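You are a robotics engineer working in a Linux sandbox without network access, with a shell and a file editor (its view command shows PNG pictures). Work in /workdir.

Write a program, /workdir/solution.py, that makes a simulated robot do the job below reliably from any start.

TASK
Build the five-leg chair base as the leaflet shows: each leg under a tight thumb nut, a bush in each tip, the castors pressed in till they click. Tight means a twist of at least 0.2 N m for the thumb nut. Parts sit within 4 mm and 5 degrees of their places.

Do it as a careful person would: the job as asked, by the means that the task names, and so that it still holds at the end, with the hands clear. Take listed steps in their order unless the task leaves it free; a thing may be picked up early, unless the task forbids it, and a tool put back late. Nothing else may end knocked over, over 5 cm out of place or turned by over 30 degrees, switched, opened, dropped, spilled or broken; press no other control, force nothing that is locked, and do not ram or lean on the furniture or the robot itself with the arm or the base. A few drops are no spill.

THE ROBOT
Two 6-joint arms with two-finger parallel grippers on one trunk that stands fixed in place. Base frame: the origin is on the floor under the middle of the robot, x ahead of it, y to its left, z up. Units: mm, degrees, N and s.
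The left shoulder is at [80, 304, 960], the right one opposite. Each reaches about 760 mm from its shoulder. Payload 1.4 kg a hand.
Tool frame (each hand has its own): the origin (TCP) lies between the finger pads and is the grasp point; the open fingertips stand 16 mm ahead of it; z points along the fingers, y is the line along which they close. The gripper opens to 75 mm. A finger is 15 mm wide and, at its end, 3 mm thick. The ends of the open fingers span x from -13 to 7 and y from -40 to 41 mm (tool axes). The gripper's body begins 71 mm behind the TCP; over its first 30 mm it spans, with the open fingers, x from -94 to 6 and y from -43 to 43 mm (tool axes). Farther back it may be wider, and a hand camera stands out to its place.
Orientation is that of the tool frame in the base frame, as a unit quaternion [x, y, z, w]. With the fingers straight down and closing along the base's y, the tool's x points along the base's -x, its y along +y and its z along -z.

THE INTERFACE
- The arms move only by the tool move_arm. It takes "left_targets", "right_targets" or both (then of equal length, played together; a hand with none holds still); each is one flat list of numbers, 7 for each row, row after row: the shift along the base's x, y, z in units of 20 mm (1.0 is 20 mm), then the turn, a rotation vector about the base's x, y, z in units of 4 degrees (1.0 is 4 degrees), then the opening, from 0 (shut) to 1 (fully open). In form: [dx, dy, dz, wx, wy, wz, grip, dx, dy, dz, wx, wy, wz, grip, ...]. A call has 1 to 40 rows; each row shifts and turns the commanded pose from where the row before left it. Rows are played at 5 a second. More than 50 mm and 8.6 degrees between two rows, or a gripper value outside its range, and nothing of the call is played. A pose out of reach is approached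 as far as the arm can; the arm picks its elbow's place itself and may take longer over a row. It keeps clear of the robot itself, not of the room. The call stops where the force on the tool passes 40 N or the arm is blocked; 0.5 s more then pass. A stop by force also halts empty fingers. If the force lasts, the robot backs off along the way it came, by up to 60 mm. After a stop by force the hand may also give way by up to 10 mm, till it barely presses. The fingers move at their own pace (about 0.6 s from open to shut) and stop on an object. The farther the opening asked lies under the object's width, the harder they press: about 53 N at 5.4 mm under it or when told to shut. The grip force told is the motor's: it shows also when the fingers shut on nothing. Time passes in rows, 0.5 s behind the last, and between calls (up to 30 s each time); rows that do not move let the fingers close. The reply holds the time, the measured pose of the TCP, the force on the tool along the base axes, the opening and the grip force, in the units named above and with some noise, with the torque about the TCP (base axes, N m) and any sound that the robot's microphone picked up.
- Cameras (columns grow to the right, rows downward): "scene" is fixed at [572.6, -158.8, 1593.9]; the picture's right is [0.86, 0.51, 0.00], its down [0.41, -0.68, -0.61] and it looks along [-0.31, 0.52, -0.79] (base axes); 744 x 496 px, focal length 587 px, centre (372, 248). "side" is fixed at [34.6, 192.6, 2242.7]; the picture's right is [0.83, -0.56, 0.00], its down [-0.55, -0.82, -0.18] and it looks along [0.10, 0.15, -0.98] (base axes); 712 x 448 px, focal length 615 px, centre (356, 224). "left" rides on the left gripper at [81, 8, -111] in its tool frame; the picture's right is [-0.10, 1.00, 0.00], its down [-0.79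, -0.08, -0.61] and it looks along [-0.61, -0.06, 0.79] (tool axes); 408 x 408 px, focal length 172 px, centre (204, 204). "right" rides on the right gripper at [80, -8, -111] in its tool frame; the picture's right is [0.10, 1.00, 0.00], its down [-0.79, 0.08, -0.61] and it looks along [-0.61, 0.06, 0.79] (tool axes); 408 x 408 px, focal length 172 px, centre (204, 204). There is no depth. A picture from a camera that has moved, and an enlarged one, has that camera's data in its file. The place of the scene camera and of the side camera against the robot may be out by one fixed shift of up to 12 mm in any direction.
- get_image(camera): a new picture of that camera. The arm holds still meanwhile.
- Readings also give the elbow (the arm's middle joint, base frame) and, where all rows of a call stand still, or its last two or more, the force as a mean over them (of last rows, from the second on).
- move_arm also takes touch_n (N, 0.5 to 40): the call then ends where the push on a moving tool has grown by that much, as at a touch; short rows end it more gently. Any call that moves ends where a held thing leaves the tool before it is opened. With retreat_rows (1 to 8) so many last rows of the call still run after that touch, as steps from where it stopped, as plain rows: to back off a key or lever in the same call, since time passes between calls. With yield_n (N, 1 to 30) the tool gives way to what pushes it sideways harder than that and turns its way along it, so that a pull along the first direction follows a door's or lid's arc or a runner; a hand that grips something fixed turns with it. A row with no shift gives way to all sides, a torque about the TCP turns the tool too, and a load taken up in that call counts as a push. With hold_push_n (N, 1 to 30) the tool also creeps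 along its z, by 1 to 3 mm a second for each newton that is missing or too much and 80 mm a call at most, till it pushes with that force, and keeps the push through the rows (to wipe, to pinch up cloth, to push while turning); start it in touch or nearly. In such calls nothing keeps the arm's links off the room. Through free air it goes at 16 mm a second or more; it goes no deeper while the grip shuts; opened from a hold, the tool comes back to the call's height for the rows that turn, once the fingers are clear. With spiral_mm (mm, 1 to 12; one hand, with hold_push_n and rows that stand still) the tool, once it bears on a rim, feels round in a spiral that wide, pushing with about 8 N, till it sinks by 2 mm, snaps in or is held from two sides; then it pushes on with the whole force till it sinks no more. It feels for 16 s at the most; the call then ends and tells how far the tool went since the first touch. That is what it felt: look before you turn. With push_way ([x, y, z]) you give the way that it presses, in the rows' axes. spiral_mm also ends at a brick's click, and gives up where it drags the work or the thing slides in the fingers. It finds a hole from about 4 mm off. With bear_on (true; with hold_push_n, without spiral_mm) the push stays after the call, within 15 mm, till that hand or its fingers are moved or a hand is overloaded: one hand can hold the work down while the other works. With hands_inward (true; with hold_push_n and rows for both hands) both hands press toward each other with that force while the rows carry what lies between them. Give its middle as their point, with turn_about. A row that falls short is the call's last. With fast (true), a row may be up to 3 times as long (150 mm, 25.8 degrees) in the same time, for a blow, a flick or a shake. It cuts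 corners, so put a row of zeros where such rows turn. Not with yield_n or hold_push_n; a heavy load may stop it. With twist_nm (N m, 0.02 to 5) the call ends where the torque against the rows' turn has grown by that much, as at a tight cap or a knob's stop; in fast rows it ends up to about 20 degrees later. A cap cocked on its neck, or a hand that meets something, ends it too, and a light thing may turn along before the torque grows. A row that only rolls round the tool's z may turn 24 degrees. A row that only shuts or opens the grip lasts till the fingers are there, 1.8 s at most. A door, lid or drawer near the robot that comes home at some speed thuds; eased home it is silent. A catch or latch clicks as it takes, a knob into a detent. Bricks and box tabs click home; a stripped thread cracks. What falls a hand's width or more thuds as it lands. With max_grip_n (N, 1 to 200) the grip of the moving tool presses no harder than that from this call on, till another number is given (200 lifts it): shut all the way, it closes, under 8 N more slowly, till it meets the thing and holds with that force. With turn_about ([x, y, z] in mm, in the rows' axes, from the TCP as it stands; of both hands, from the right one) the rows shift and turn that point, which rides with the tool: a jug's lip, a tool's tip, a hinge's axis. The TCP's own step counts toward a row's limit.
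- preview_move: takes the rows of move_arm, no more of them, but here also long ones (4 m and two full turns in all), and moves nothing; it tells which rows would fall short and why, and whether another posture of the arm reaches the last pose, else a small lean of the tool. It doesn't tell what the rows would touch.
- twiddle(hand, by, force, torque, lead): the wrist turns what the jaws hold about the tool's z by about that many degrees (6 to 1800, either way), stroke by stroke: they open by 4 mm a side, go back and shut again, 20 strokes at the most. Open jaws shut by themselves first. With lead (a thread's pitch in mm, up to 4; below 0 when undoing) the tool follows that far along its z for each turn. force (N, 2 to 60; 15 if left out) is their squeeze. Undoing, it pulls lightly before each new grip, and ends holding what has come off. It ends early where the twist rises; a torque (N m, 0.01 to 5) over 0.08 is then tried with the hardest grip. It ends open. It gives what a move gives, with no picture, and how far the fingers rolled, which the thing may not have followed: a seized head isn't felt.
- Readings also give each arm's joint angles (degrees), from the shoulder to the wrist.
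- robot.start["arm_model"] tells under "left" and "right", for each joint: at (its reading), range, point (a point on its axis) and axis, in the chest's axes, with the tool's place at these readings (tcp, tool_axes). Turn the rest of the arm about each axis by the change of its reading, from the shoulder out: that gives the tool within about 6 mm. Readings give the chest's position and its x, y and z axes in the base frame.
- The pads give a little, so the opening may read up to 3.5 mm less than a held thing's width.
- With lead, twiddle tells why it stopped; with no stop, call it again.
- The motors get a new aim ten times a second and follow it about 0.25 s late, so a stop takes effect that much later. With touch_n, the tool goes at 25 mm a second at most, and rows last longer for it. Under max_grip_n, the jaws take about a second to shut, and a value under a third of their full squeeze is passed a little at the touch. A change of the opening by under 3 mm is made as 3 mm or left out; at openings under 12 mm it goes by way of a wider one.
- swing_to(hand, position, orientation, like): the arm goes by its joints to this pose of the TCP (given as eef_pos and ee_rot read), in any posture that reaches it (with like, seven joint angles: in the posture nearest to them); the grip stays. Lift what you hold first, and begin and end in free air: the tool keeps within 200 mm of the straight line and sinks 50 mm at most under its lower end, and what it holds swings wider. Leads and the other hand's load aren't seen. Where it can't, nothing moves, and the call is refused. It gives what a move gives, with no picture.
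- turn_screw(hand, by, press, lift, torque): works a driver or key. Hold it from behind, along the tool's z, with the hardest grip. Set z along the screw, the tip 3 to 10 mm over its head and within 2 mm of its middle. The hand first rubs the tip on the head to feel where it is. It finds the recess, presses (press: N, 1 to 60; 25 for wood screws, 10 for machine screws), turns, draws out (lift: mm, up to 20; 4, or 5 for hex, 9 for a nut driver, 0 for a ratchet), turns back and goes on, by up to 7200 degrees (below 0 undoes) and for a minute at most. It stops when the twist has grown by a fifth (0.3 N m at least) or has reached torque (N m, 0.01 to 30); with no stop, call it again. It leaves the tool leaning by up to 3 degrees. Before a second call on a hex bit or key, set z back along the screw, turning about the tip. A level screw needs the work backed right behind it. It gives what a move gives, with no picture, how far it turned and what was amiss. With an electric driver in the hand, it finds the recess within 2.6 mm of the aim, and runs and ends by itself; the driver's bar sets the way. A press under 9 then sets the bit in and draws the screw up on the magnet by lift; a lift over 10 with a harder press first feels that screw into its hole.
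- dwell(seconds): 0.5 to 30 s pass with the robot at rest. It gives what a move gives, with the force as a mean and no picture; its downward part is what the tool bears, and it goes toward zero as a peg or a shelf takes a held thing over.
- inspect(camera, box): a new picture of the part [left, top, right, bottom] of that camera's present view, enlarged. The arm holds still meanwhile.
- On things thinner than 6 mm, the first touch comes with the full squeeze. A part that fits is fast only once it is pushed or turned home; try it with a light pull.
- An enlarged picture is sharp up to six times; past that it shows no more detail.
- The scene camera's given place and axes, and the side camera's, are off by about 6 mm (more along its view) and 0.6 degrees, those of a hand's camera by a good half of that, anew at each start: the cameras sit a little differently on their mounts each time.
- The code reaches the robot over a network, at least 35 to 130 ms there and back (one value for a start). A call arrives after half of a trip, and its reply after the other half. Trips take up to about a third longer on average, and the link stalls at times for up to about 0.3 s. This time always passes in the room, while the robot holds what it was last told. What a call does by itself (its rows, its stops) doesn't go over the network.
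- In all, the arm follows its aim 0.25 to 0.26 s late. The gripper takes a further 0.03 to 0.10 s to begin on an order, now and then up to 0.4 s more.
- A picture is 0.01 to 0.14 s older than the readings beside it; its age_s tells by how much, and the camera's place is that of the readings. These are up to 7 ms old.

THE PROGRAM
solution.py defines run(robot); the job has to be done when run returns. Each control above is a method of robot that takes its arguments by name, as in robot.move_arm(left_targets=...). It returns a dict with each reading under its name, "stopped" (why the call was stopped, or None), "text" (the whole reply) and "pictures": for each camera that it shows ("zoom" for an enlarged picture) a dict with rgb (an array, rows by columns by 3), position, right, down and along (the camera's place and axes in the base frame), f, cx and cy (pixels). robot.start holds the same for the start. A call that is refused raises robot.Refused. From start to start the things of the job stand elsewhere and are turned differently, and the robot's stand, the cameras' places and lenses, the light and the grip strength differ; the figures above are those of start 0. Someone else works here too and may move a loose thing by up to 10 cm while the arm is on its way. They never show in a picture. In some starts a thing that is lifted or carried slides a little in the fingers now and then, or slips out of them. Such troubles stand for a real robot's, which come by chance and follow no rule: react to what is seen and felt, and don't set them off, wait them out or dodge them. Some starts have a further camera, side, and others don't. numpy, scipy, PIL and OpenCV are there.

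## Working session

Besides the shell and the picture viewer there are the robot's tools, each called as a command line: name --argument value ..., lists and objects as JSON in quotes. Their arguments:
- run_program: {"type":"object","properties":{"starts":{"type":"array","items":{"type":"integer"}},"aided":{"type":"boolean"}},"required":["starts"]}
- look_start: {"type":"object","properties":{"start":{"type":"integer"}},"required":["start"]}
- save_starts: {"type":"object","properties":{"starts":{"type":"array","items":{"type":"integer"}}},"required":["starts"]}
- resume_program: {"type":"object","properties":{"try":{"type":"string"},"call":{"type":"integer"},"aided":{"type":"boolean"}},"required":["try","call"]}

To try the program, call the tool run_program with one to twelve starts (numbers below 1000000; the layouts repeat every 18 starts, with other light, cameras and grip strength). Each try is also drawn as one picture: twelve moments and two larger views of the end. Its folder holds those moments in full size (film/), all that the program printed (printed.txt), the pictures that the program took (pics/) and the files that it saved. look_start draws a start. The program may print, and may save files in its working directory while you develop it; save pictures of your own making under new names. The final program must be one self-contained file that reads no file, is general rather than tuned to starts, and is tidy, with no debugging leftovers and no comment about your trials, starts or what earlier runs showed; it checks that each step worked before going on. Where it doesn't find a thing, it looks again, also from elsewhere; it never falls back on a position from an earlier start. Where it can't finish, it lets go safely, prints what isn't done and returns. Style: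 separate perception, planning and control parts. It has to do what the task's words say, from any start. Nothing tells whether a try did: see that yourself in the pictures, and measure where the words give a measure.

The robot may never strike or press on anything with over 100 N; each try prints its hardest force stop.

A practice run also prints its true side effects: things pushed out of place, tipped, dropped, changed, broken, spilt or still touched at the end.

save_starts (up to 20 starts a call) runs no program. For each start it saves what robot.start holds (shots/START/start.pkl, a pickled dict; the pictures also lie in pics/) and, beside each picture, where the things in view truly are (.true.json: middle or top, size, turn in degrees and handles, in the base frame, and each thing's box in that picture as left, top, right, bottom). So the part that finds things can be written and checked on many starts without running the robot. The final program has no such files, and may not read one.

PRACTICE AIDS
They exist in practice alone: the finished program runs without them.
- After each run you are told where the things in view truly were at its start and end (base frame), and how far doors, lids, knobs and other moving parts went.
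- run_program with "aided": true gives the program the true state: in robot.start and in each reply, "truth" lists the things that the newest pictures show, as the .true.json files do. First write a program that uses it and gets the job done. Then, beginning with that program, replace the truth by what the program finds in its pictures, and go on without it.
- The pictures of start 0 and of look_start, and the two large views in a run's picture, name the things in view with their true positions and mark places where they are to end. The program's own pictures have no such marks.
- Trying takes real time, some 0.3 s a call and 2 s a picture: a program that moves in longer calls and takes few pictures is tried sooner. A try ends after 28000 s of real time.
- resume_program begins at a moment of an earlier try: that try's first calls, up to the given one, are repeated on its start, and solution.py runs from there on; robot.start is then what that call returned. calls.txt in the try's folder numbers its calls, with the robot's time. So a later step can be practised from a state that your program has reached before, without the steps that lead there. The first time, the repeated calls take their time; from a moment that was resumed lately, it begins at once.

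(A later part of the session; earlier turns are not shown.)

```bash
cd /workdir; cat m/40_parts.py m/45_scene.py m/50_space.py
```

```text
# =============================================================================
# Perception: finding and telling apart the loose parts
# =============================================================================

ORDER = ("leg", "nut", "bush", "castor")
ROUND = ("nut", "bush")
MIDDLES = {"leg": np.array([0, 0, 11.0]), "nut": np.array([0, 0, 11.0]), "bush": np.array([0, 0, 19.0]),
           "castor": CASTOR_AXLE}
SIZES = {"leg": 90.0, "nut": 15.0, "bush": 20.0, "castor": 50.0}       # of a ball round the middle
# The ways in which a part can lie, as a turn and the height of its middle; the handiest comes first.
RESTS = {kind: np.array([shift(z=height) @ turn @ shift(*-MIDDLES[kind]) for turn, height in ways])
         for kind, ways in {
             "leg": [(turn_x(0), 11), (turn_x(90), 13.2), (turn_x(180), 11), (turn_x(270), 13.2)],
             "nut": [(turn_x(0), 11), (turn_y(90), 13.3), (turn_x(180), 5)],
             "bush": [(turn_x(0), 19), (turn_y(77.3), 12.3), (turn_x(180), 3)],
             "castor": [(turn_y(47.3), 26), (turn_y(-88), 25.6), (turn_x(90), 24.4), (turn_x(-90), 24.4)]}.items()}


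def middle(part):
    return transform(part.pose, MIDDLES[part.kind])


def best_views(views, place):
    """Up to four views, each of another camera, that show the surroundings of a place best."""
    ring = place + transform(turn_z(np.arange(0, 360, 30.0))[:, None], [[15, 0, 0], [35, 0, 15]]).reshape(-1, 3)
    rated = [(view.shows(view.project(ring)).mean(), view) for view in views]
    chosen = {}
    for share, view in sorted(rated, key=lambda entry: -entry[0] ** 3 * entry[1].scale(place)):
        if share > 0.6 and len(chosen) < 4:
            chosen.setdefault(view.camera, view)
    return list(chosen.values())


def rate_poses(views, shape, poses, offsets, tolerance):
    """How well a shape's edges agree with the views, for each pose shifted by each offset."""
    scores = np.zeros((len(poses), len(offsets)))
    marks = transform(poses[::len(poses) // 20 + 1], shape.points[::8])
    place, every = marks.mean((0, 1)), 1 + (len(poses) > 20)
    for view in views:
        if not view.shows(view.project(marks)).any():
            continue
        eyes = transform(inverse(poses), view.camera.position)
        points, tangents = shape.edges(eyes)
        owners, edges = np.indices(points.shape[:2])[:, :, ::every].reshape(2, -1)
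        points = points[owners, edges]
        shown = ~blocked(points + CHAMFER_DEPTH * unit(eyes[owners] - points), eyes[owners], shape.solids)
        owners, points, tangents = owners[shown], points[shown], tangents[edges[shown]]
        pixels, _, normals = edge_normals(view, transform(poses[owners], points[:, None])[:, 0],
                                          (poses[owners, :3, :3] @ tangents[..., None])[..., 0])
        responses = view.responses(int(np.clip(round(tolerance * view.scale(place)), 3, 15)))
        rows, columns = responses.shape[1:]
        layers = np.round(heading(normals) / 22.5).astype(int) % 8
        cells = layers * rows * columns + np.floor(pixels).astype(int) @ [1, columns]
        steps = np.round(view.project(place + offsets) - view.project(place)).astype(int) @ [1, columns]
        values = responses.take(cells[:, None] + steps, mode="clip").astype(np.float32) - 0.15
        values[~view.shows(pixels)] = 0
        scores += every * np.add.reduceat(values, np.searchsorted(owners, np.arange(len(poses))))
    return scores


def best_rated(views, kind, poses, offsets, bonus=0.0):
    """Three distinct poses, out of these shifted by the offsets, at which a part agrees best with the views."""
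    shifted, shape = shift(*offsets.T) @ poses[:, None], SHAPES[kind]
    if kind == "leg":       # so long a thing changes its look when it is shifted close to the camera
        poses, offsets = shifted.reshape(-1, 4, 4), np.zeros((1, 3))
    scores = (rate_poses(views, shape, poses, offsets, 2.5).reshape(shifted.shape[:2]) + bonus).ravel()
    shifted = shifted.reshape(-1, 4, 4)
    marks, found = transform(shifted, shape.points[::25]), []
    for _ in range(3):
        found.append(shifted[scores.argmax()])
        scores[length(marks - marks[scores.argmax()]).max(1) < 3.5] = -np.inf
    return found


def stands(kind, pose):
    """Whether a round part has its axis upright, so that its heading does not matter."""
    return kind in ROUND and abs(pose[2, 2]) > 0.99


def spun(kind, rest, step):
    return turn_z(np.arange(0, 1 if stands(kind, rest) else 360, step)) @ rest


def fit_part(views, kind, pose, freedom, screens):
    """A part fitted from a first guess, with its support; its merit is what it explains less what it lacks."""
    part = Body(kind, pose)
    reach = np.clip(3 * max(view.scale(part.position) for view in views), 4, 10)
    fit = Fit(views, [part], {part: freedom}, (reach, 0.7 * reach, 0.5 * reach, 2, 2), screens)
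    above_clutter = rate_poses(views, part.shape, part.pose[None], np.zeros((1, 3)), 3.0)[0, 0]
    part.merit, part.support = (fit.hits[part] - 0.4 * fit.seen[part] + above_clutter) / len(views), fit.support()
    return part


def ways_to_lie(kind):
    """Stacks of poses in which a thing may lie round a spot on the floor; a leg has one end there."""
    if kind == "wheels":
        return [shift(z=25 + 10 * np.sin(np.radians(2 * lean))) @ turn_z(np.arange(0, span, step)) @ turn_x(lean)
                for lean, span, step in ((0, 180, 15), (15, 360, 15), (35, 360, 20), (72, 360, 45), (90, 1, 1))]
    ends, step = ((-69, 69), 5) if kind == "leg" else ((0,), 15)
    return [np.concatenate([spun(kind, shift(end) @ rest, step) for end in ends]) for rest in RESTS[kind]]


def guesses(views, kind, place, reach, floor):
    """The best pose, with its rating, for each way in which a thing can lie on the floor round this place."""
    step = max(reach / 7, 1.5)
    x, y = grid(*[np.arange(-reach, reach + 0.1, step)] * 2)
    spots = place + np.c_[x, y, 0 * x]
    margins = (2, 22) if kind == "wheels" else (2,)
    offsets = np.unique(np.concatenate([np.c_[x, y, floor.top(spots, m) - place[2]] for m in margins]), axis=0)
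    found = []
    for poses in ways_to_lie(kind):
        scores = rate_poses(views, SHAPES[kind], shift(*place) @ poses, offsets, max(3.0, step))
        pose, offset = np.unravel_index(scores.argmax(), scores.shape)
        found.append((scores.max() / len(views), shift(*place + offsets[offset]) @ poses[pose]))
    return sorted(found, key=lambda guess: -guess[0])


def most_telling(parts):
    return max(parts, key=lambda part: part.merit, default=None)


def could_lie(poses, screens):
    """Which poses of a castor have its stem neither buried nor in the air with nothing under it."""
    solids = [solid for body in screens for solid in body.solids()]
    stems = transform(poses, [[0, 0, 3 - CASTOR_STEM], [0, 0, -5], [0, 0, 15]])
    over_axle = stems[:, 0, 2] - transform(poses, CASTOR_AXLE)[:, 2]
    borne = (abs(poses[:, 2, 1]) > 0.6) | (abs(over_axle + 19) < 12) | inside(stems, solids, 9).any(1)
    return borne & ~inside(stems[:, :2], solids, -3.5).any(1)


def is_racked(poses, screens):
    """Which poses of a castor have it upright in a hole of the rack."""
    holes = np.concatenate([transform(body.pose, RACK_HOLES) for body in screens if body.kind == "board"])
    return (length(poses[..., None, :3, 3] - holes).min(-1) < 5.5) & (poses[..., 2, 2] > 0.96)


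def castor_on(views, wheels, screens, held=False):
    """The castor that has its wheels at this pose, by a search for its stem all round the axle."""
    spin, flip = grid(np.arange(0, 360, 5.0), np.array([0, 180]))
    poses = wheels @ turn_y(spin) @ turn_z(flip) @ shift(*-CASTOR_AXLE)
    scores = rate_poses(views, SHAPES["castor"], poses, np.zeros((1, 3)), 3.0)[:, 0]
    if not held:
        racked = is_racked(poses, screens)
        scores += 15 * len(views) * could_lie(poses, screens)
        poses, scores = (poses[racked], scores[racked]) if racked.any() else (poses, scores)
    return most_telling(fit_part(views, "castor", poses[k], loosely(2, 3), screens) for k in np.argsort(-scores)[:3])


def best_guess(views, kind, poses, screens):
    """Fits guesses as lying just so, and the best of them also as leaning, and returns the best part."""
    if kind == "wheels":
        wheels = most_telling(fit_part(views, kind, pose, loosely(5, 10), screens) for pose in poses)
        wheels = fit_part(views, kind, wheels.pose, loosely(4, 8), screens)
        return castor_on(views, wheels.pose, screens) if wheels.support > 0.4 else wheels
    part = most_telling(fit_part(views, kind, pose, sliding(4, 0 if stands(kind, pose) else 8), screens)
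                        for pose in poses)
    if 0.25 < part.support < 0.88:
        leaning = fit_part(views, kind, part.pose, loosely(4, 8), screens)
        if leaning.support > part.support + 0.07 and leaning.merit > 1.1 * part.merit:
            return leaning
    return part


def believable(part, screens):
    """Whether a fitted part shows well enough, and not where another is."""
    others = [solid for body in screens if body.kind in ORDER for solid in body.solids()]
    return (part.kind in ORDER and part.support > (0.6 if part.kind == "leg" else 0.5) and part.merit > 22
            and inside(part.points(), others, 1).mean() < 0.2)


def identify(views, place, floor, screens, again=True):
    """The part that shows round a place on the floor, or None; a doubtful one is sought again round itself."""
    rated = {thing: guesses(views, thing, place, 32 if thing == "wheels" else 14, floor)
             for thing in ("leg", "nut", "bush", "wheels")}
    enough = max(0.5 * max(found[0][0] for found in rated.values()), 14)
    parts = [best_guess(views, thing, [pose for score, pose in found[:3] if score > 0.75 * found[0][0]], screens)
             for thing, found in rated.items() if found[0][0] > enough]
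    best = most_telling(parts)
    if again and best and best.kind in ROUND and 0.4 < best.support < 0.72:
        parts.append(identify(views, np.r_[middle(best)[:2], place[2]], floor, screens, False))
    return most_telling(part for part in parts if part and believable(part, screens))


def refit(views, part, screens):
    """A known part fitted anew, as it lay or, if that tells clearly more, shifted or with its stem elsewhere."""
    if part.kind == "castor":
        found = fit_part(views, "castor", part.pose, np.diag([4, 4, 1, 2, 2, 6]), screens)
        if part.pose[2, 2] > 0.97:
            return found
        other = castor_on(views, found.pose @ shift(*CASTOR_AXLE), screens)
        better = other.merit > found.merit + 15 and could_lie(other.pose[None], screens)[0]
        return other if better or is_racked(other.pose, screens) else found
    found = best_guess(views, part.kind, [part.pose], screens)
    if found.support > 0.75:
        return found
    x, y = grid(*[np.arange(-14, 14.1, 2.0)] * 2)
    poses = about_upright(middle(part), np.zeros(1) if stands(part.kind, part.pose) else np.arange(-8, 9, 2.0))
    shifted = best_rated(views, part.kind, poses @ part.pose, np.c_[x, y, 0 * x])
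    return most_telling([found, best_guess(views, part.kind, shifted, screens)])


def held_part(views, kind, tool, holds, screens):
    """The part in the fingers, from guesses at its pose in the tool frame; if they fit badly, from a search."""
    def fitted(hold, spreads):
        pose = tool @ hold
        for some in (views[:1], views[1:] if kind != "leg" else views)[:len(views)]:
            part = fit_part(some, kind, pose, hinged(pinch, pose[:3, 3], spreads), screens)
            pose = part.pose
        return part

    pinch, close = tool @ shift(z=10), views[1:] or views
    part = most_telling(fitted(hold, [1.5, 1, 1, 0.5, 3 if kind == "castor" else 1.5, 0.5]) for hold in holds)
    if kind == "castor":        # its body swings round the axle between the wheels
        other = castor_on(close, part.pose @ shift(*CASTOR_AXLE), screens, held=True)
        part = other if other.merit > part.merit + 8 else part
    if part.support > 0.7:
        return part
    x, z = grid(np.arange(-12, 12.1, 2.0), np.arange(-8, 8.1, 2.0))
    spins = np.arange(-180, 180, 6.0) if kind != "leg" else np.arange(-24, 25, 2.0)
    poses = pinch @ turn_y(spins) @ inverse(pinch) @ tool @ holds[0]
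    poses = best_rated(close, kind, poses, np.c_[x, 0 * x, z] @ tool[:3, :3].T, -abs(spins[:, None]) / 15)
    other = most_telling(fitted(inverse(tool) @ pose, [3, 1.5, 3, 3, 5, 3]) for pose in poses)
    return other if other.merit > part.merit + 10 and other.support > part.support + 0.08 else part


def has_slid(first_hold, hold):
    slide = difference(inverse(hold), inverse(first_hold))
    return length(slide[:3]) > 8 or length(slide[3:]) > 12


def racked_castor(views, hole, screens):
    """The castor that stands in the rack's hole at this place, or None."""
    poses = shift(*hole - UP) @ turn_z(np.arange(0, 360, 6.0)) @ turn_y(2)
    scores = rate_poses(views, SHAPES["castor"], poses, np.zeros((1, 3)), 3.0)
    part = fit_part(views, "castor", poses[scores.argmax()], np.diag([0.3, 0.3, 0.1, 1, 1, 6]), screens)
    return part if believable(part, screens) and part.support > 0.55 and length(part.position - hole) < 4 else None


def pegged_bush(views, peg, screens):
    """The bush that stands on the peg at this place, or None."""
    part = fit_part(views, "bush", shift(*peg), sliding(2, 0), screens)
    return part if believable(part, screens) and part.support > 0.6 and length(part.position - peg) < 3 else None


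def stir(views, places, solids):
    """How much the views show at each place of edges that run all ways and are not those of the solids."""
    total, count = np.zeros(len(places)), np.zeros(len(places))
    for view in views:
        if view.shows(view.project(places)).mean() < 0.02:
            continue
        covered = view.hidden.copy()
        for solid in solids:
            view.cover(covered, solid_corners(solid), 3)
        across, down = view.slopes()
        products = [(a * b).sum(2) for a, b in ((across, across), (across, down), (down, down))]
        power = products[0] + products[2] + 1e-9
        weight = np.clip((np.sqrt(power) - 0.02) / 0.04, 0, 1) * (covered == 0) / power
        xx, xy, yy = (cv2.GaussianBlur(product * weight, (0, 0), 8 * view.scale(places.mean(0)))
                      for product in products)
        pixels = view.project(places)
        clear = view.shows(pixels) & (view.sample(covered, pixels[None])[0] == 0)
        weaker_way = (xx + yy) / 2 - np.hypot((xx - yy) / 2, xy)
        total += clear * np.sqrt(np.maximum(view.sample(weaker_way, pixels[None])[0], 0))
        count += clear
    return total / (count + 0.3)


def find_parts(views, scene, centre, half, thorough=False):
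    """Finds anew the loose parts in a square round the centre; if thorough, also faint ones and those on the hub."""
    square = inverse(shift(*centre) @ turn_z(heading(scene.board.pose[:3, 0])))
    for part in [part for part in scene.loose if abs(transform(square, middle(part))[:2]).max() < half]:
        near = best_views(views, middle(part))
        if near and scene.place_under(part.kind, part.pose) is None:
            scene.loose.remove(part)
            part = refit(near, part, scene.bodies())
            if believable(part, scene.bodies()) and part.support > 0.62:
                scene.loose.append(part)
    for homes, finder in ((RACK_HOLES, racked_castor), (PEGS, pegged_bush)):
        for home in transform(scene.board.pose, homes):
            near = abs(transform(square, home)[:2]).max() < half + 20 and best_views(views, home)
            part = near and finder(near, home, scene.bodies())
            scene.loose += [part] if part else []
    x, y = grid(*[np.arange(-half - 12, half + 12.1, 3.0)] * 2)
    places = transform(inverse(square), np.c_[x, y, 0 * x])
    floor = Relief(scene.level - BOARD_THICKNESS).plus([scene.board] + scene.assembly() * thorough)
    places[:, 2] = floor.top(places)
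    on_board = transform(inverse(scene.board.pose), places)
    untried, signs = (on_board[:, 0] > -BOARD_HALF[0] - 45) & (on_board[:, 1] < BOARD_HALF[1] + 12), None
    for _ in range(30):
        if signs is None:
            known = [scene.mount, scene.leaflet, *scene.loose] + scene.assembly() * (not thorough)
            solids = scene.board.solids()[1:] + [solid for body in known for solid in body.solids()]
            signs = stir(views, places + 14 * UP, solids)
        best = (signs * untried).argmax()
        if signs[best] * untried[best] < (0.15 if thorough else 0.27):
            return
        untried &= length(places - places[best]) > 20
        near = best_views(views, places[best])
        part = near and identify(near, places[best], floor, scene.bodies())
        if part:
            scene.loose.append(part)
            signs = None


# =============================================================================
# Perception: what is known of the work place
# =============================================================================

PLACES = range(5)
SPOKES = turn_z(72.0 * np.array(PLACES))
BEARERS = {"leg": (), "nut": (), "bush": ("leg",), "castor": ("leg", "bush")}
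# The point of a part that meets the stud or enters the hole first.
TIPS = {"leg": np.array([LEG_HOLE, 0, 0]), "nut": np.zeros(3), "bush": np.zeros(3), "castor": -CASTOR_STEM * UP}
# How far above its seat a part meets the stud or the rim.
ENTRY = {"leg": STUD_TOP - CHANNEL_FLOOR, "nut": STUD_TOP - CHANNEL_FLOOR - LEG_HEIGHT, "bush": BUSH_BODY,
         "castor": CASTOR_STEM}
# How far a part in its seat may be shifted along and turned about the axes at its tip.
PLAY = {"leg": [0.7, 0.7, 1, 0.5, 0.5, 1.5], "nut": [0.6, 0.6, 2, 0.5, 0.5, 0], "bush": [0.6, 0.6, 2, 1, 1, 0],
        "castor": [0.6, 0.6, 2, 1, 1, 5]}


class Scene:
    """The fixtures, the parts that lie about, and those that are fitted (by kind and place)."""

    def __init__(self, board, hub, leaflet):
        self.board, self.hub, self.leaflet = board, hub, leaflet
        self.mount = Body("mount", np.eye(4))
        self.loose, self.fitted = [], {}
        self.fast = set()           # the nuts that were felt tight and the castors that clicked
        self.askew = set()          # the castors that would not be swivelled outward
        self.surveyed = False
        self.settle()

    @property
    def level(self):
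        return self.board.position[2]

    def settle(self):
        """Maps the things that do not move."""
        self.ground = Relief(self.level - BOARD_THICKNESS).plus(
            [self.board, self.leaflet, self.mount, Body("offside", self.board.pose)])

    def assembly(self):
        return [self.hub, *self.fitted.values()]

    def bodies(self):
        return [self.board, *self.assembly(), *self.loose]

    def relief(self, without=()):
        """The heights of all but the given bodies; before the survey, all lies under a blanket."""
        relief = self.ground.plus([body for body in self.assembly() + self.loose if body not in without])
        if not self.surveyed:
            relief.heights = np.maximum(relief.heights, self.level + 90)
        return relief

    def seat(self, kind, place):
        """The pose in which a part of this kind is to end at that place."""
        spoke = self.hub.pose @ SPOKES[place]
        if kind == "leg":
            return spoke @ shift(STUD_RADIUS - LEG_HOLE, 0, CHANNEL_FLOOR)
        if kind == "nut":
            return spoke @ shift(STUD_RADIUS, 0, CHANNEL_FLOOR + LEG_HEIGHT)
        if kind == "bush":
            return self.fitted["leg", place].pose @ shift(LEG_SOCKET, 0, LEG_HEIGHT - BUSH_BODY)
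        return shift(*self.fitted["bush", place].position + BUSH_HEIGHT * UP) @ turn_z(heading(spoke[:3, 0]))

    def offset(self, kind, place, pose):
        """Where the tip of a part with this pose is, from where it is to end."""
        return transform(pose, TIPS[kind]) - transform(self.seat(kind, place), TIPS[kind])

    def swing(self, kind, place, pose):
        """How far a part with this pose is turned about the upright from its seat; a round one never is."""
        return (kind not in ROUND) * wrap(heading(pose[:3, 0]) - heading(self.seat(kind, place)[:3, 0]))

    def is_home(self, kind, place, pose):
        turns = angle_between(pose[:3, 2], UP), self.swing(kind, place, pose) * ((kind, place) not in self.askew)
        return length(self.offset(kind, place, pose)) < 2.6 and np.hypot(*turns) < 3.5

    def fit(self, part, place):
        """Notes a part as fitted, with the swing with which it was seen as far as its seat allows."""
        seat, swing = self.seat(part.kind, place), self.swing(part.kind, place, part.pose)
        swing = np.clip(swing, -1.5, 1.5) if part.kind == "leg" else swing
        part.pose = about_upright(transform(seat, TIPS[part.kind]), swing) @ seat
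        self.fitted[part.kind, place] = part

    def place_under(self, kind, pose):
        """The open place in whose seat a part with this pose stands, if there is one."""
        for place in self.open_places(kind):
            offset = self.offset(kind, place, pose)
            if length(offset[:2]) < 3.5 and offset[2] < ENTRY[kind] + 2 and pose[2, 2] > 0.97:
                return place
        return None

    def overhangs(self, hubs):
        """How far each socket lies beyond the board's edge, for one or many poses of the hub."""
        sockets = transform(inverse(self.board.pose) @ hubs, transform(SPOKES, [SOCKET_RADIUS, 0, 0]))
        return (abs(sockets[..., :2]) - BOARD_HALF).max(-1)

    def open_places(self, kind):
        """The places that lack a part of this kind and have what must be there before it."""
        before = ORDER[:ORDER.index(kind)]
        return [place for place in PLACES if (kind, place) not in self.fitted
                and all((other, place) in self.fitted for other in before)]

    def missing(self, kind):
        """How many parts of this kind are nowhere known."""
        return len(PLACES) - sum(body.kind == kind for body in self.bodies())

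    def supply(self, kind):
        """The loose parts of a kind; of too many, the most clearly seen."""
        parts = sorted((part for part in self.loose if part.kind == kind), key=lambda part: -part.merit)
        return parts[:len(parts) + self.missing(kind)]

    def drop_phantoms(self):
        """Forgets faintly seen parts of which there would be too many."""
        self.loose = [part for part in self.loose if part.support > 0.72 or part in self.supply(part.kind)]

    def carry(self, motion, but=()):
        """Moves the hub and all that is fitted to it."""
        for body in self.assembly():
            if body not in but:
                body.pose = motion @ body.pose

    def move_board(self, pose):
        """Gives the board another pose, and takes along all that is on it."""
        motion, on_board = pose @ inverse(self.board.pose), Relief(0.0).plus([self.board])
        for body in [self.board] + [part for part in self.loose if on_board.top(middle(part)) > 0]:
            body.pose = motion @ body.pose
        self.carry(motion)
        self.settle()


def occupant(views, scene, kind, place):
    """The part of this kind that best explains the views of a seat, be it home or not."""
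    seat = scene.seat(kind, place)
    tip, poses = transform(seat, TIPS[kind]), seat[None]
    if kind == "leg":
        yaw, pitch = grid(np.arange(-30, 31, 3.0), np.arange(0, 10, 3.0))
        poses = about_upright(tip, yaw) @ seat @ shift(LEG_SOCKET) @ turn_y(pitch) @ shift(-LEG_SOCKET)
    if kind == "castor":
        poses = about_upright(tip, np.arange(0, 360, 6.0)) @ seat
    rough = best_rated(views[1:] or views, kind, poses, np.outer(np.arange(0, ENTRY[kind] + 1, 1.5), UP))
    home, *others = (fit_part(views if kind == "leg" else views[1:] or views, kind, pose,
                              hinged(pose @ shift(*TIPS[kind]), pose[:3, 3], PLAY[kind]), scene.bodies())
                     for pose in (seat, *rough))
    other = most_telling(others)
    return other if other.merit > home.merit + 6 else home


# =============================================================================
# Planning: free space and routes
# =============================================================================

class Relief:
    """The height of whatever stands at each place of a grid."""

    CELL, CORNER, SIZE = 2.0, np.array([-400.0, -800.0]), np.array([700, 1000])

    def __init__(self, heights):
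        self.heights = np.broadcast_to(np.float32(heights), self.SIZE).copy()
        self._widened = {}

    def _cells(self, points):
        return np.clip(np.round((points[..., :2] - self.CORNER) / self.CELL), 0, self.SIZE - 1).astype(int)

    def plus(self, bodies):
        relief = Relief(self.heights)
        for solid in (solid for body in bodies for solid in body.solids()):
            middle, reach = solid[0][:3, 3], abs(solid[0][:3, :3]) @ solid[1]
            low, high = self._cells(middle - reach), self._cells(middle + reach) + 1
            rows, columns = grid(np.arange(low[0], high[0]), np.arange(low[1], high[1]))
            starts = np.c_[self.CORNER + self.CELL * np.c_[rows, columns], np.zeros(len(rows))]
            enter, leave = crossing(solid, starts, np.tile(UP, (len(rows), 1)))
            relief.heights[rows, columns] = np.maximum(relief.heights[rows, columns], leave * (leave > enter))
        return relief

    def top(self, points, margin=0):
        """The greatest height within margin of each point."""
        if margin not in self._widened:
            across = 2 * int(margin / self.CELL) + 1
            disc = cv2.getStructuringElement(cv2.MORPH_ELLIPSE, (across, across))
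            self._widened[margin] = cv2.dilate(self.heights, disc)
        cells = self._cells(points)
        return self._widened[margin][cells[..., 0], cells[..., 1]]

    def gap(self, poses, points, margin):
        """How far the points, at each of the poses, are above all within margin of them."""
        placed = transform(poses, points)
        return (placed[..., 2] - self.top(placed, margin)).min(-1)


def joint_line(start, goal, step=6.5):
    count = int(abs(goal - start).max() / step) + 1
    return start + np.linspace(0, 1, count + 1)[1:, None] * (goal - start)


def one_way_down(side, joints, point, drop):
    """Turns of the joints, none of them small, that together take a point on the tool straight down by drop."""
    wanted, freedom = np.array([0.7, 1.7, 1.7, 0.0, 0.0, 1.2]), np.array([0.01, 1, 1, 20, 20, 0.01])
    slopes = jacobian(side, joints, point)[:3]
    return wanted + freedom * (slopes.T @ np.linalg.solve(slopes * freedom @ slopes.T, -drop * UP - slopes @ wanted))


def raised(errors, tool, heights):
    """The poses that high over a tool pose, each drawn in as far as it takes not to stretch the elbow more."""
    inward = unit((shoulder(errors.side) - tool[:3, 3]) * [1, 1, 0])
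    tools = shift(z=np.asarray(heights))[..., None, :, :] @ shift(*np.outer(inward, np.arange(0, 60, 0.3))) @ tool
    elbows = np.minimum(errors.joints_for(tools)[..., 2], min(errors.joints_for(tool)[2], STRETCHED))
    return np.take_along_axis(tools, elbows.argmax(-1)[..., None, None, None], -3)[..., 0, :, :]


def plan_route(errors, start, goal, points, relief):
    """Joint readings that take the hand (its points, tool frame) up, across and down, no higher than needed."""
    def rise(joints, height):
        tool = errors.links(joints)[-1]
        lift = height - transform(tool, points)[:, 2].min()
        if lift < 3:
            return joints[None]
        lifts = np.linspace(0, lift, int(lift / 22) + 2)[1:]
        return np.r_[[joints], within_limits(errors.joints_for(raised(errors, tool, lifts)))]

    for height in relief.heights.min() + np.arange(40, 320, 20):
        up, down = rise(start, height), rise(goal, height)[::-1]
        for via in (down[0], np.r_[up[-1, 0], down[0, 1:]], np.r_[down[0, 0], up[-1, 1:]]):
            dense = np.r_[joint_line(up[-1], via, 2), joint_line(via, down[0], 2)]
            if relief.gap(errors.links(dense)[-1], points, 20).min() > 14:
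                return np.r_[up[1:], joint_line(up[-1], via), joint_line(via, down[0]), down[1:]]
    raise Trouble("there is no free way for the arm")


def hand_pose(side, reach, swing, height, roll=0.0, tilt=0.0, tilt_way=0.0):
    """A tool pose by its place round the shoulder; the fingers tilt outward, or tilt_way from that."""
    foot = shoulder(side) * [1, 1, 0]
    return (shift(*foot) @ turn_z(swing) @ shift(reach, 0, height) @ turn_z(tilt_way) @ turn_y(-tilt)
            @ turn_z(roll - tilt_way) @ FINGERS_DOWN)
```

```bash
cd /workdir; cat x/hooks.py; cat x/o.py; cat devrun.py; cat dev.py; cat t51.py
```

```text
_print=print
class Cap(BaseException): pass
TROUBLES=[]
def print(*a):
    _print(*a);P('PRINT #%d'%N(),*a)
    if str(a[0]).startswith('trouble'):
        TROUBLES.append(a)
        if not isinstance(sys.exc_info()[1],(Trouble,R.Refused)): P(traceback.format_exc());_print('CRASH')
def f1(v): return '['+' '.join('%.1f'%x for x in np.ravel(v))+']'
def gd(arm,T):
    q=arm.errors.joints_for(T);return '%s t%.0f J5%+.0f J6%+.0f el%.0f'%(arm.side[0],angle_between(T[:3,2],-UP),q[4]-90,q[5],q[2])
def desc(p): return '%s %s t%.0f %.0f/%.2f'%(p.kind,middle(p).round().astype(int),angle_between(p.pose[:3,2],UP),p.merit,p.support)
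def around(cls,name):
    def deco(f):
        old=getattr(cls,name) if cls else globals()[name]
        def new(*a,**k): return f(old,*a,**k)
        setattr(cls,name,new) if cls else globals().__setitem__(name,new)
    return deco
@around(None,'choose_move')
def _(old,scene,arms,kind,places,failures):
    checkpoint(JOB)
    if R.last['time_s']-R.start['time_s']>TMAX or len(TROUBLES)>=TRMAX: raise Cap()
    m=old(scene,arms,kind,places,failures)
    P('MOVE',type(m).__name__,*([desc(m.part),'c%.0f'%getattr(m,'cost',0),gd(m.arm,m.tools[0]),'op%.0f'%m.opening] if m else []));return m
@after(Workshop,'survey')
def _(r,W,c,*a,**k):
    S=W.scene;P('survey #%d'%N(),len(c),'missing',[S.missing(k) for k in ORDER],'weak',[desc(p) for p in S.loose if p.support<.68])
    if HARD and not hasattr(S,'skip'):
        S.skip=[]
        for kind in ORDER:
            parts=S.supply(kind);pl=Planner(S,list(W.arms.values()),kind,[],False) if 0 else None
            def hard(p):
                d=min(length((middle(p)-shoulder(s))[:2]) for s in MIRROR)
                odd=0 if kind=='leg' and p.pose[2,2]>.9 else 150*(angle_between(p.pose[:3,2],UP)>(60 if kind=='castor' else 20))
                return d+odd+300*(d>640)
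            S.skip+=sorted(parts,key=hard)[:max(len(parts)-len(ONLY),0)]
@around(Scene,'supply')
def _(old,S,kind):
    parts=old(S,kind)
    if sys._getframe(2).f_code.co_name!='choose_move': return parts
    return [p for p in parts if p not in getattr(S,'skip',())] or parts
@around(Workshop,'register')
def _(old,W,arm,views,free=None,*a,**k):
    b={x:x.pose for x in(free or{})};t=arm.tool;fit=old(W,arm,views,free,*a,**k)
    LAST[:]=[views,'cam%s '%f1(difference(arm.tool,t))+' '.join('%s %.2f%s'%(x.kind,fit.support(x),f1(difference(x.pose,p)[[0,1,2,5]])) for x,p in b.items())]
    return fit
@after(Workshop,'observe')
def _(views,W,arm,*a,**k):
    if SNAP: snap('obs',views,W.scene.bodies())
@around(Workshop,'_fit_bearers')
def _(old,W,arm,views,kind,place,screens):
    t=arm.tool;fit=old(W,arm,views,kind,place,screens)
    if arm.load:
        if SNAP: snap('seat',views,W.scene.bodies()+[Body(kind,arm.load_pose)])
        P('  seat #%d'%N(),place,'corr',f1(difference(arm.tool,t)[:3]),'off',f1(W.scene.offset(kind,place,arm.load_pose)),LAST[1])
    return fit
@after(Scene,'move_board')
def _(r,S,pose): P('BOARD MOVED',f1(pose[:3,3]))
LAST=[]
@around(Workshop,'recheck')
def _(old,W,arm,part):
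    p=part.pose;r=old(W,arm,part);P('  recheck #%d'%N(),r,'%.2f'%part.support,f1(difference(part.pose,p)),LAST[1] if VERB else '');return r
@around(None,'held_part')
def _(old,views,kind,tool,holds,screens):
    p=old(views,kind,tool,holds,screens)
    if SNAP: snap('held',views,[p]+screens)
    P('  held #%d %.2f'%(N(),p.support),f1(difference(inverse(tool)@p.pose,holds[0])),'tilt%.0f'%angle_between(p.pose[:3,2],UP));return p
@around(None,'occupant')
def _(old,views,scene,kind,place):
    p=old(views,scene,kind,place)
    if SNAP: snap('occ',views,[p]+scene.bodies())
    P('  occupant #%d'%N(),kind,place,'%.2f'%p.support,'home' if scene.is_home(kind,place,p.pose) else 'NOT',f1(np.r_[scene.offset(kind,place,p.pose),difference(p.pose,scene.seat(kind,place))[3:]]),LAST[1] if VERB else '');return p
MISS=[]
@after(Arm,'approach')
def _(r,arm,*a,**k): MISS.append(f1(r))
def misses(): s=' '.join(MISS);MISS.clear();return s
@around(Arm,'lower')
def _(old,arm,*a):
    MISS.clear()
    try: return old(arm,*a)
    finally: P('  lower #%d'%N(),misses())
@after(Handler,'grasp')
def _(r,F,pick): P('  grasp','w%.1f/%.1f'%(pick.arm.width,pick.width),*([f1(difference(pick.arm.hold,pick.hold))] if r else['replan']))
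@after(Planner,'destination')
def _(r,pl,arm,*a): P('  dest',r[0],*([r[1][:3,3].round(),'t%.0f'%angle_between(r[1][:3,2],UP),gd(arm,r[1]@inverse(arm.hold))] if r[1] is not None else []))
HS=[]
@after(Arm,'go_on')
def _(r,arm): HS.append(arm.tool@arm.hold if arm.hold is not None else None)
@around(Seating,'_gives_way')
def _(old,F):
    HS.clear();o=F.offset();r=old(F)
    P('  peck #%d'%N(),'IN' if r else '--','aside',f1(F.aside[:2]),'at',f1(o),'h',*['%.1f'%F.scene.offset(F.kind,F.place,h)[2] for h in HS],'end',f1(F.offset()[:2]),'Fz%.0f el%.0f'%(F.arm.force[2],F.arm.joints[2]),misses());return r
@after(Seating,'_sink')
def _(r,F,h,force,stirs): P('  sink #%d h%.1f'%(N(),r),f1(np.r_[F.offset()[:2],difference(F.arm.tool,F.goal(0))[3:]]),'Fz%.0f'%F.arm.force[2])
@around(Handler,'drag')
def _(old,F,d):
    p=d.part.pose;MISS.clear()
    try: old(F,d)
    finally: P('  drag plan',f1(d.tools[-1,:2,3]-d.tools[0,:2,3]),'went',f1(difference(d.part.pose,p)),misses())
TW=[]
@after(Screwing,'_stroke')
def _(r,F,*a): TW.append('%.2f'%F.arm.moment[2])
@around(Screwing,'_tighten')
def _(old,F):
    P('  strokes',*TW);TW.clear();n=len(R.log);s=F.arm.side
    try: old(F)
    finally: P('  tighten',*['%.2f/%.0f'%(r[s+'_moment'][2],r[s+'_joint angles'][6]) for _,_,r in R.log[n+2:] if 'left_moment' in r])
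@around(Seating,'_press')
def _(old,F):
    n=len(R.log);s=F.arm.side
    try: return old(F)
    finally: P('  press',f1(F.offset()),*['%.0f/%.1f'%(r[s+'_contact_force'][2],r[s+'_eef_pos'][2]) for _,_,r in R.log[n:] if 'left_moment' in r])
@around(Handler,'shift_hub')
def _(old,F,arm,way):
    n=len(R.log);h=F.scene.hub.pose;checkpoint(JOB)
    try: old(F,arm,way)
    finally: P('hub',f1(way),f1(difference(F.scene.hub.pose,h)),*['%.0f,%.0f/%.0f,%.0f'%(length(r['left_contact_force'][:2]),r['left_contact_force'][2],r['left_eef_pos'][0],r['left_eef_pos'][2]) for _,_,r in R.log[n:] if r.get('left_finger_force',0)>20])
def truths(W):
    T={}
    if 'truth' not in R.start: return
    for name,(lens,cam) in W.fixed.items():
        for k in range(5):
            box=lens.box_round(transform(inverse(cam.pose),transform(W.scene.hub.pose@turn_z(72*k),[110,0,40])),120)
            if box:
                for t in R.inspect(camera=name,box=box)['truth']: T[t['name'],tuple(t['centre'])]=t
    dump('truth.pkl',list(T.values()))
import sys
VERB=0;RESUME=None;ONLY=None;HARD=False;TMAX=5000;TRMAX=10;SNAP=True
@around(Scene,'open_places')
def _(old,S,kind):
    if not ONLY: return old(S,kind)
    if not hasattr(S,'only'):
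        order=np.argsort([-length(transform(S.hub.pose@turn_z(72*k),[188,0,0])-shoulder('left')) for k in PLACES]);S.only=[order[k] for k in ONLY]
    return [p for p in old(S,kind) if p in S.only]
def main(R):
    global JOB,BASE
    try:
        if RESUME:
            import glob
            BASE=RESUME[1];JOB=undump(glob.glob(f'/workdir/runs/{RESUME[0]}/ck_{RESUME[1]}.pkl')[0]);JOB.scene.settle()
            JOB.scene.__dict__.setdefault('askew',set())
            if not JOB.scene.fitted: JOB.place_hub(7)
            JOB.work()
        else:
            JOB=Job(R);JOB.do()
    except (Trouble,R.Refused) as t: print('gave up',t)
    except Cap: print('capped')
    JOB.finish();truths(JOB.shop)
TMAX=4300;TRMAX=15
import pickle,time,traceback,re,os,io
np.set_printoptions(precision=2,suppress=True,linewidth=250)
cv2.setNumThreads(1)
BASE=0
class Logged:
    def __init__(s,robot):
        s.r=robot;s.start=robot.start;s.Refused=robot.Refused;s.log=[('start',{},s.slim(robot.start))];s.last=dict(robot.start)
    def slim(s,r):
        r=dict(r)
        if 'pictures' in r: r['pictures']={k:{a:b for a,b in dict(p).items() if a!='rgb'} for k,p in r['pictures'].items()}
        return r
    def __getattr__(s,name):
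        if name.startswith('_'): raise AttributeError(name)
        def call(**k):
            try: r=getattr(s.r,name)(**k)
            except s.Refused as e:
                s.log.append((name,k,{'refused':str(e)}));P('REFUSED',name,str(e)[:200]);raise
            s.log.append((name,k,s.slim(r)));s.last.update(r)
            if r.get('stopped') or 'heard' in r['text']: P('  !!',name,'#%d'%N(),r.get('stopped'),[l for l in extra(r) if 'heard' in l])
            return r
        return call
_out=[]
def P(*v):
    if not _out: _out.append(open('out.txt','w',buffering=1))
    _out[0].write(' '.join(map(str,v))+'\n')
def N(): return BASE+len(R.log)-1
def extra(r): return [l for l in r['text'].split('\n') if not re.match(r'(left_|right_|chest|time_s)',l)]
class Pk(pickle.Pickler):
    def persistent_id(s,o):
        if isinstance(o,type) and globals().get(o.__name__) is o and o.__module__==Body.__module__: return 'c:'+o.__name__
        if isinstance(o,Logged): return 'r:'
        if isinstance(o,Shape):
            for k,v in SHAPES.items():
                if v is o: return 's:'+k
        if isinstance(o,Relief): return 'n:'
class Un(pickle.Unpickler):
    def persistent_load(s,p): return {'c':lambda:globals()[p[2:]],'r':lambda:globals().get('R'),'s':lambda:SHAPES[p[2:]],'n':lambda:None}[p[0]]()
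def dump(name,obj):
    with open(name,'wb') as f: Pk(f).dump(obj)
def undump(name): return Un(open(name,'rb')).load()
def checkpoint(W): dump('ck_%d.pkl'%N(),W);P('CK',N(),'t%.0f'%R.last['time_s'],'cpu%.0f'%time.process_time())
def restore(run,n):
    global BASE
    import glob
    BASE=n;W=undump(glob.glob(f'/workdir/runs/{run}_*/ck_{n}.pkl')[0]);W.scene.settle();return W
def overlay(view,bodies,scale=1,screens=(),mask=False):
    im=view.rgb.copy()
    if mask: im[view.hidden>0]=(im[view.hidden>0]*.7+np.array([0,50,0])).astype(np.uint8)
    im=cv2.resize(im,None,fx=scale,fy=scale,interpolation=cv2.INTER_CUBIC);S=[s for b in list(bodies)+list(screens) for s in b.solids()]
    col={'board':(0,255,255),'hub':(255,0,255),'leg':(0,255,0),'nut':(255,0,0),'bush':(0,0,255),'castor':(255,255,0)}
    for b in bodies:
        Q,_=visible_edges(view,b,S)
        for u in view.project(transform(b.pose,Q))*scale-.5: cv2.circle(im,(int(u[0]*16),int(u[1]*16)),14,col.get(b.kind,(255,0,0)),-1,cv2.LINE_AA,4)
    return im
def side_by_side(ims):
    h=max(i.shape[0] for i in ims);return np.hstack([np.pad(i,((0,h-i.shape[0]),(0,0),(0,0))) for i in ims])
def snap(tag,views,bodies): cv2.imwrite(f'o{N():04d}_{tag}.jpg',side_by_side([overlay(v,bodies) for v in views])[...,::-1])
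def after(cls,name):
    def deco(f):
        old=getattr(cls,name) if cls else globals()[name]
        def new(*a,**k):
            r=old(*a,**k);f(r,*a,**k);return r
        setattr(cls,name,new) if cls else globals().__setitem__(name,new)
    return deco
def run(robot):
    global R
    R=Logged(robot)
    try: main(R)
    except Exception: P(traceback.format_exc());print(traceback.format_exc()[-400:])
    finally: pickle.dump(R.log,open('log.pkl','wb'));P('END t%.0f cpu%.0f rss%.0f'%(R.last['time_s'],time.process_time(),__import__('resource').getrusage(0).ru_maxrss/1000))
import glob,pickle,numpy as np,cv2,os,json,sys
from PIL import Image
_src=''.join(open(f).read() for f in sorted(glob.glob('/workdir/m/*.py')))+'\n'+open('/workdir/devrun.py').read()
_f='/workdir/v/_all.py';open(_f,'w').write(_src)
exec(compile(_src,_f,'exec'))
P=print
def save(ims,name='a',gamma=1,cols=99):
    rows=[side_by_side(ims[k:k+cols]) for k in range(0,len(ims),cols)];w=max(r.shape[1] for r in rows)
    im=np.vstack([np.pad(r,((0,0),(0,w-r.shape[1]),(0,0))) for r in rows])
    Image.fromarray((255*(im/255.)**gamma).astype(np.uint8)).save(f'/workdir/v/{name}.png')
def rundir(start,run='*'): return sorted(glob.glob(f'/workdir/runs/{run}_start{start}'))[-1]
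def loadlog(run): return pickle.load(open(run+'/log.pkl','rb'))
def rd(f): return np.array(Image.open(f).convert('RGB'))
def truth_of(s):
    T={}
    for f in glob.glob(f'/workdir/shots/{s%18}/pics/*.true.json')+glob.glob(f'/workdir/shots/{s%18+18}/pics/*.true.json'):
        for t in json.load(open(f))['things']: T[(t['name'],tuple(t['centre']))]=t
    return list(T.values())
def start_of(s): return pickle.load(open(f'/workdir/shots/{s}/start.pkl','rb'))
_cams={}
def mkview(d):
    v=View(d,_cams.setdefault(d['pose'].tobytes(),Camera(d['pose'])));v.hidden=d['hidden'];return v
def tiles_of(s):
    W,out=undump(sorted(glob.glob(f'/workdir/runs/*_start{s}/tiles.pkl'))[-1]);W.scene.settle();return W,out
_idx={};_logs={}
def pic(run,n):
    d=f'/workdir/runs/{run}'
    if run not in _idx:
        _logs[run]=loadlog(d);_idx[run]=[(f,json.load(open(f))) for f in glob.glob(d+'/pics/*.json') if 'true' not in f]
    base=0 if _logs[run][0][2]['time_s']<1 else min(int(f.split('ck_')[1][:-4]) for f in glob.glob(d+'/ck_*'))
    name,p=list(_logs[run][n-base][2]['pictures'].items())[0]
    f=min(_idx[run],key=lambda e:abs(np.array(e[1]['position'])-p['position']).sum()+abs(e[1]['f']-p['f'])+abs(e[1]['cx']-p['cx'])+abs(e[1]['cy']-p['cy'])+50*abs(e[1].get('age_s',0)-p.get('age_s',0)))[0]
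    return dict(p,rgb=rd(f[:-4]+'png'))
def job_before(run,n):
    k=max(k for k in(int(f.split('ck_')[1][:-4]) for f in glob.glob(f'/workdir/runs/{run}/ck_*')) if k<=n)
    J=undump(f'/workdir/runs/{run}/ck_{k}.pkl');J.scene.settle();return J
def views_at(run,n,side='left',J=None):
    "the views of the observation that ended at call n, with the arm as it was"
    J=J or job_before(run,n);pic(run,n);L=_logs[run];m=n
    base=0 if L[0][2]['time_s']<1 else min(int(f.split('ck_')[1][:-4]) for f in glob.glob(f'/workdir/runs/{run}/ck_*'))
    while L[m-base][0]!='get_image': m-=1
    side=L[m-base][1]['camera'];arm=J.shop.arms[side];k=m
    while 'left_eef_pos' not in L[k-base][2]: k-=1
    arm.take_readings(L[k-base][2]);arm.correction=np.eye(4)
    w=arm.view(pic(run,m));return J,arm,[w]+[arm.view(pic(run,k),w.camera) for k in range(m+1,n+1)]
from dev import *
run=sys.argv[1]
for n in map(int,sys.argv[2:]):
    J=job_before(run,n);S=J.scene
    print(n,'fitted',sorted(S.fitted),'\n  ','; '.join('%s %s t%.0f %.0f/%.2f'%(p.kind,middle(p).round().astype(int),angle_between(p.pose[:3,2],UP),p.merit,p.support) for p in sorted(S.loose,key=lambda p:p.kind)))
```

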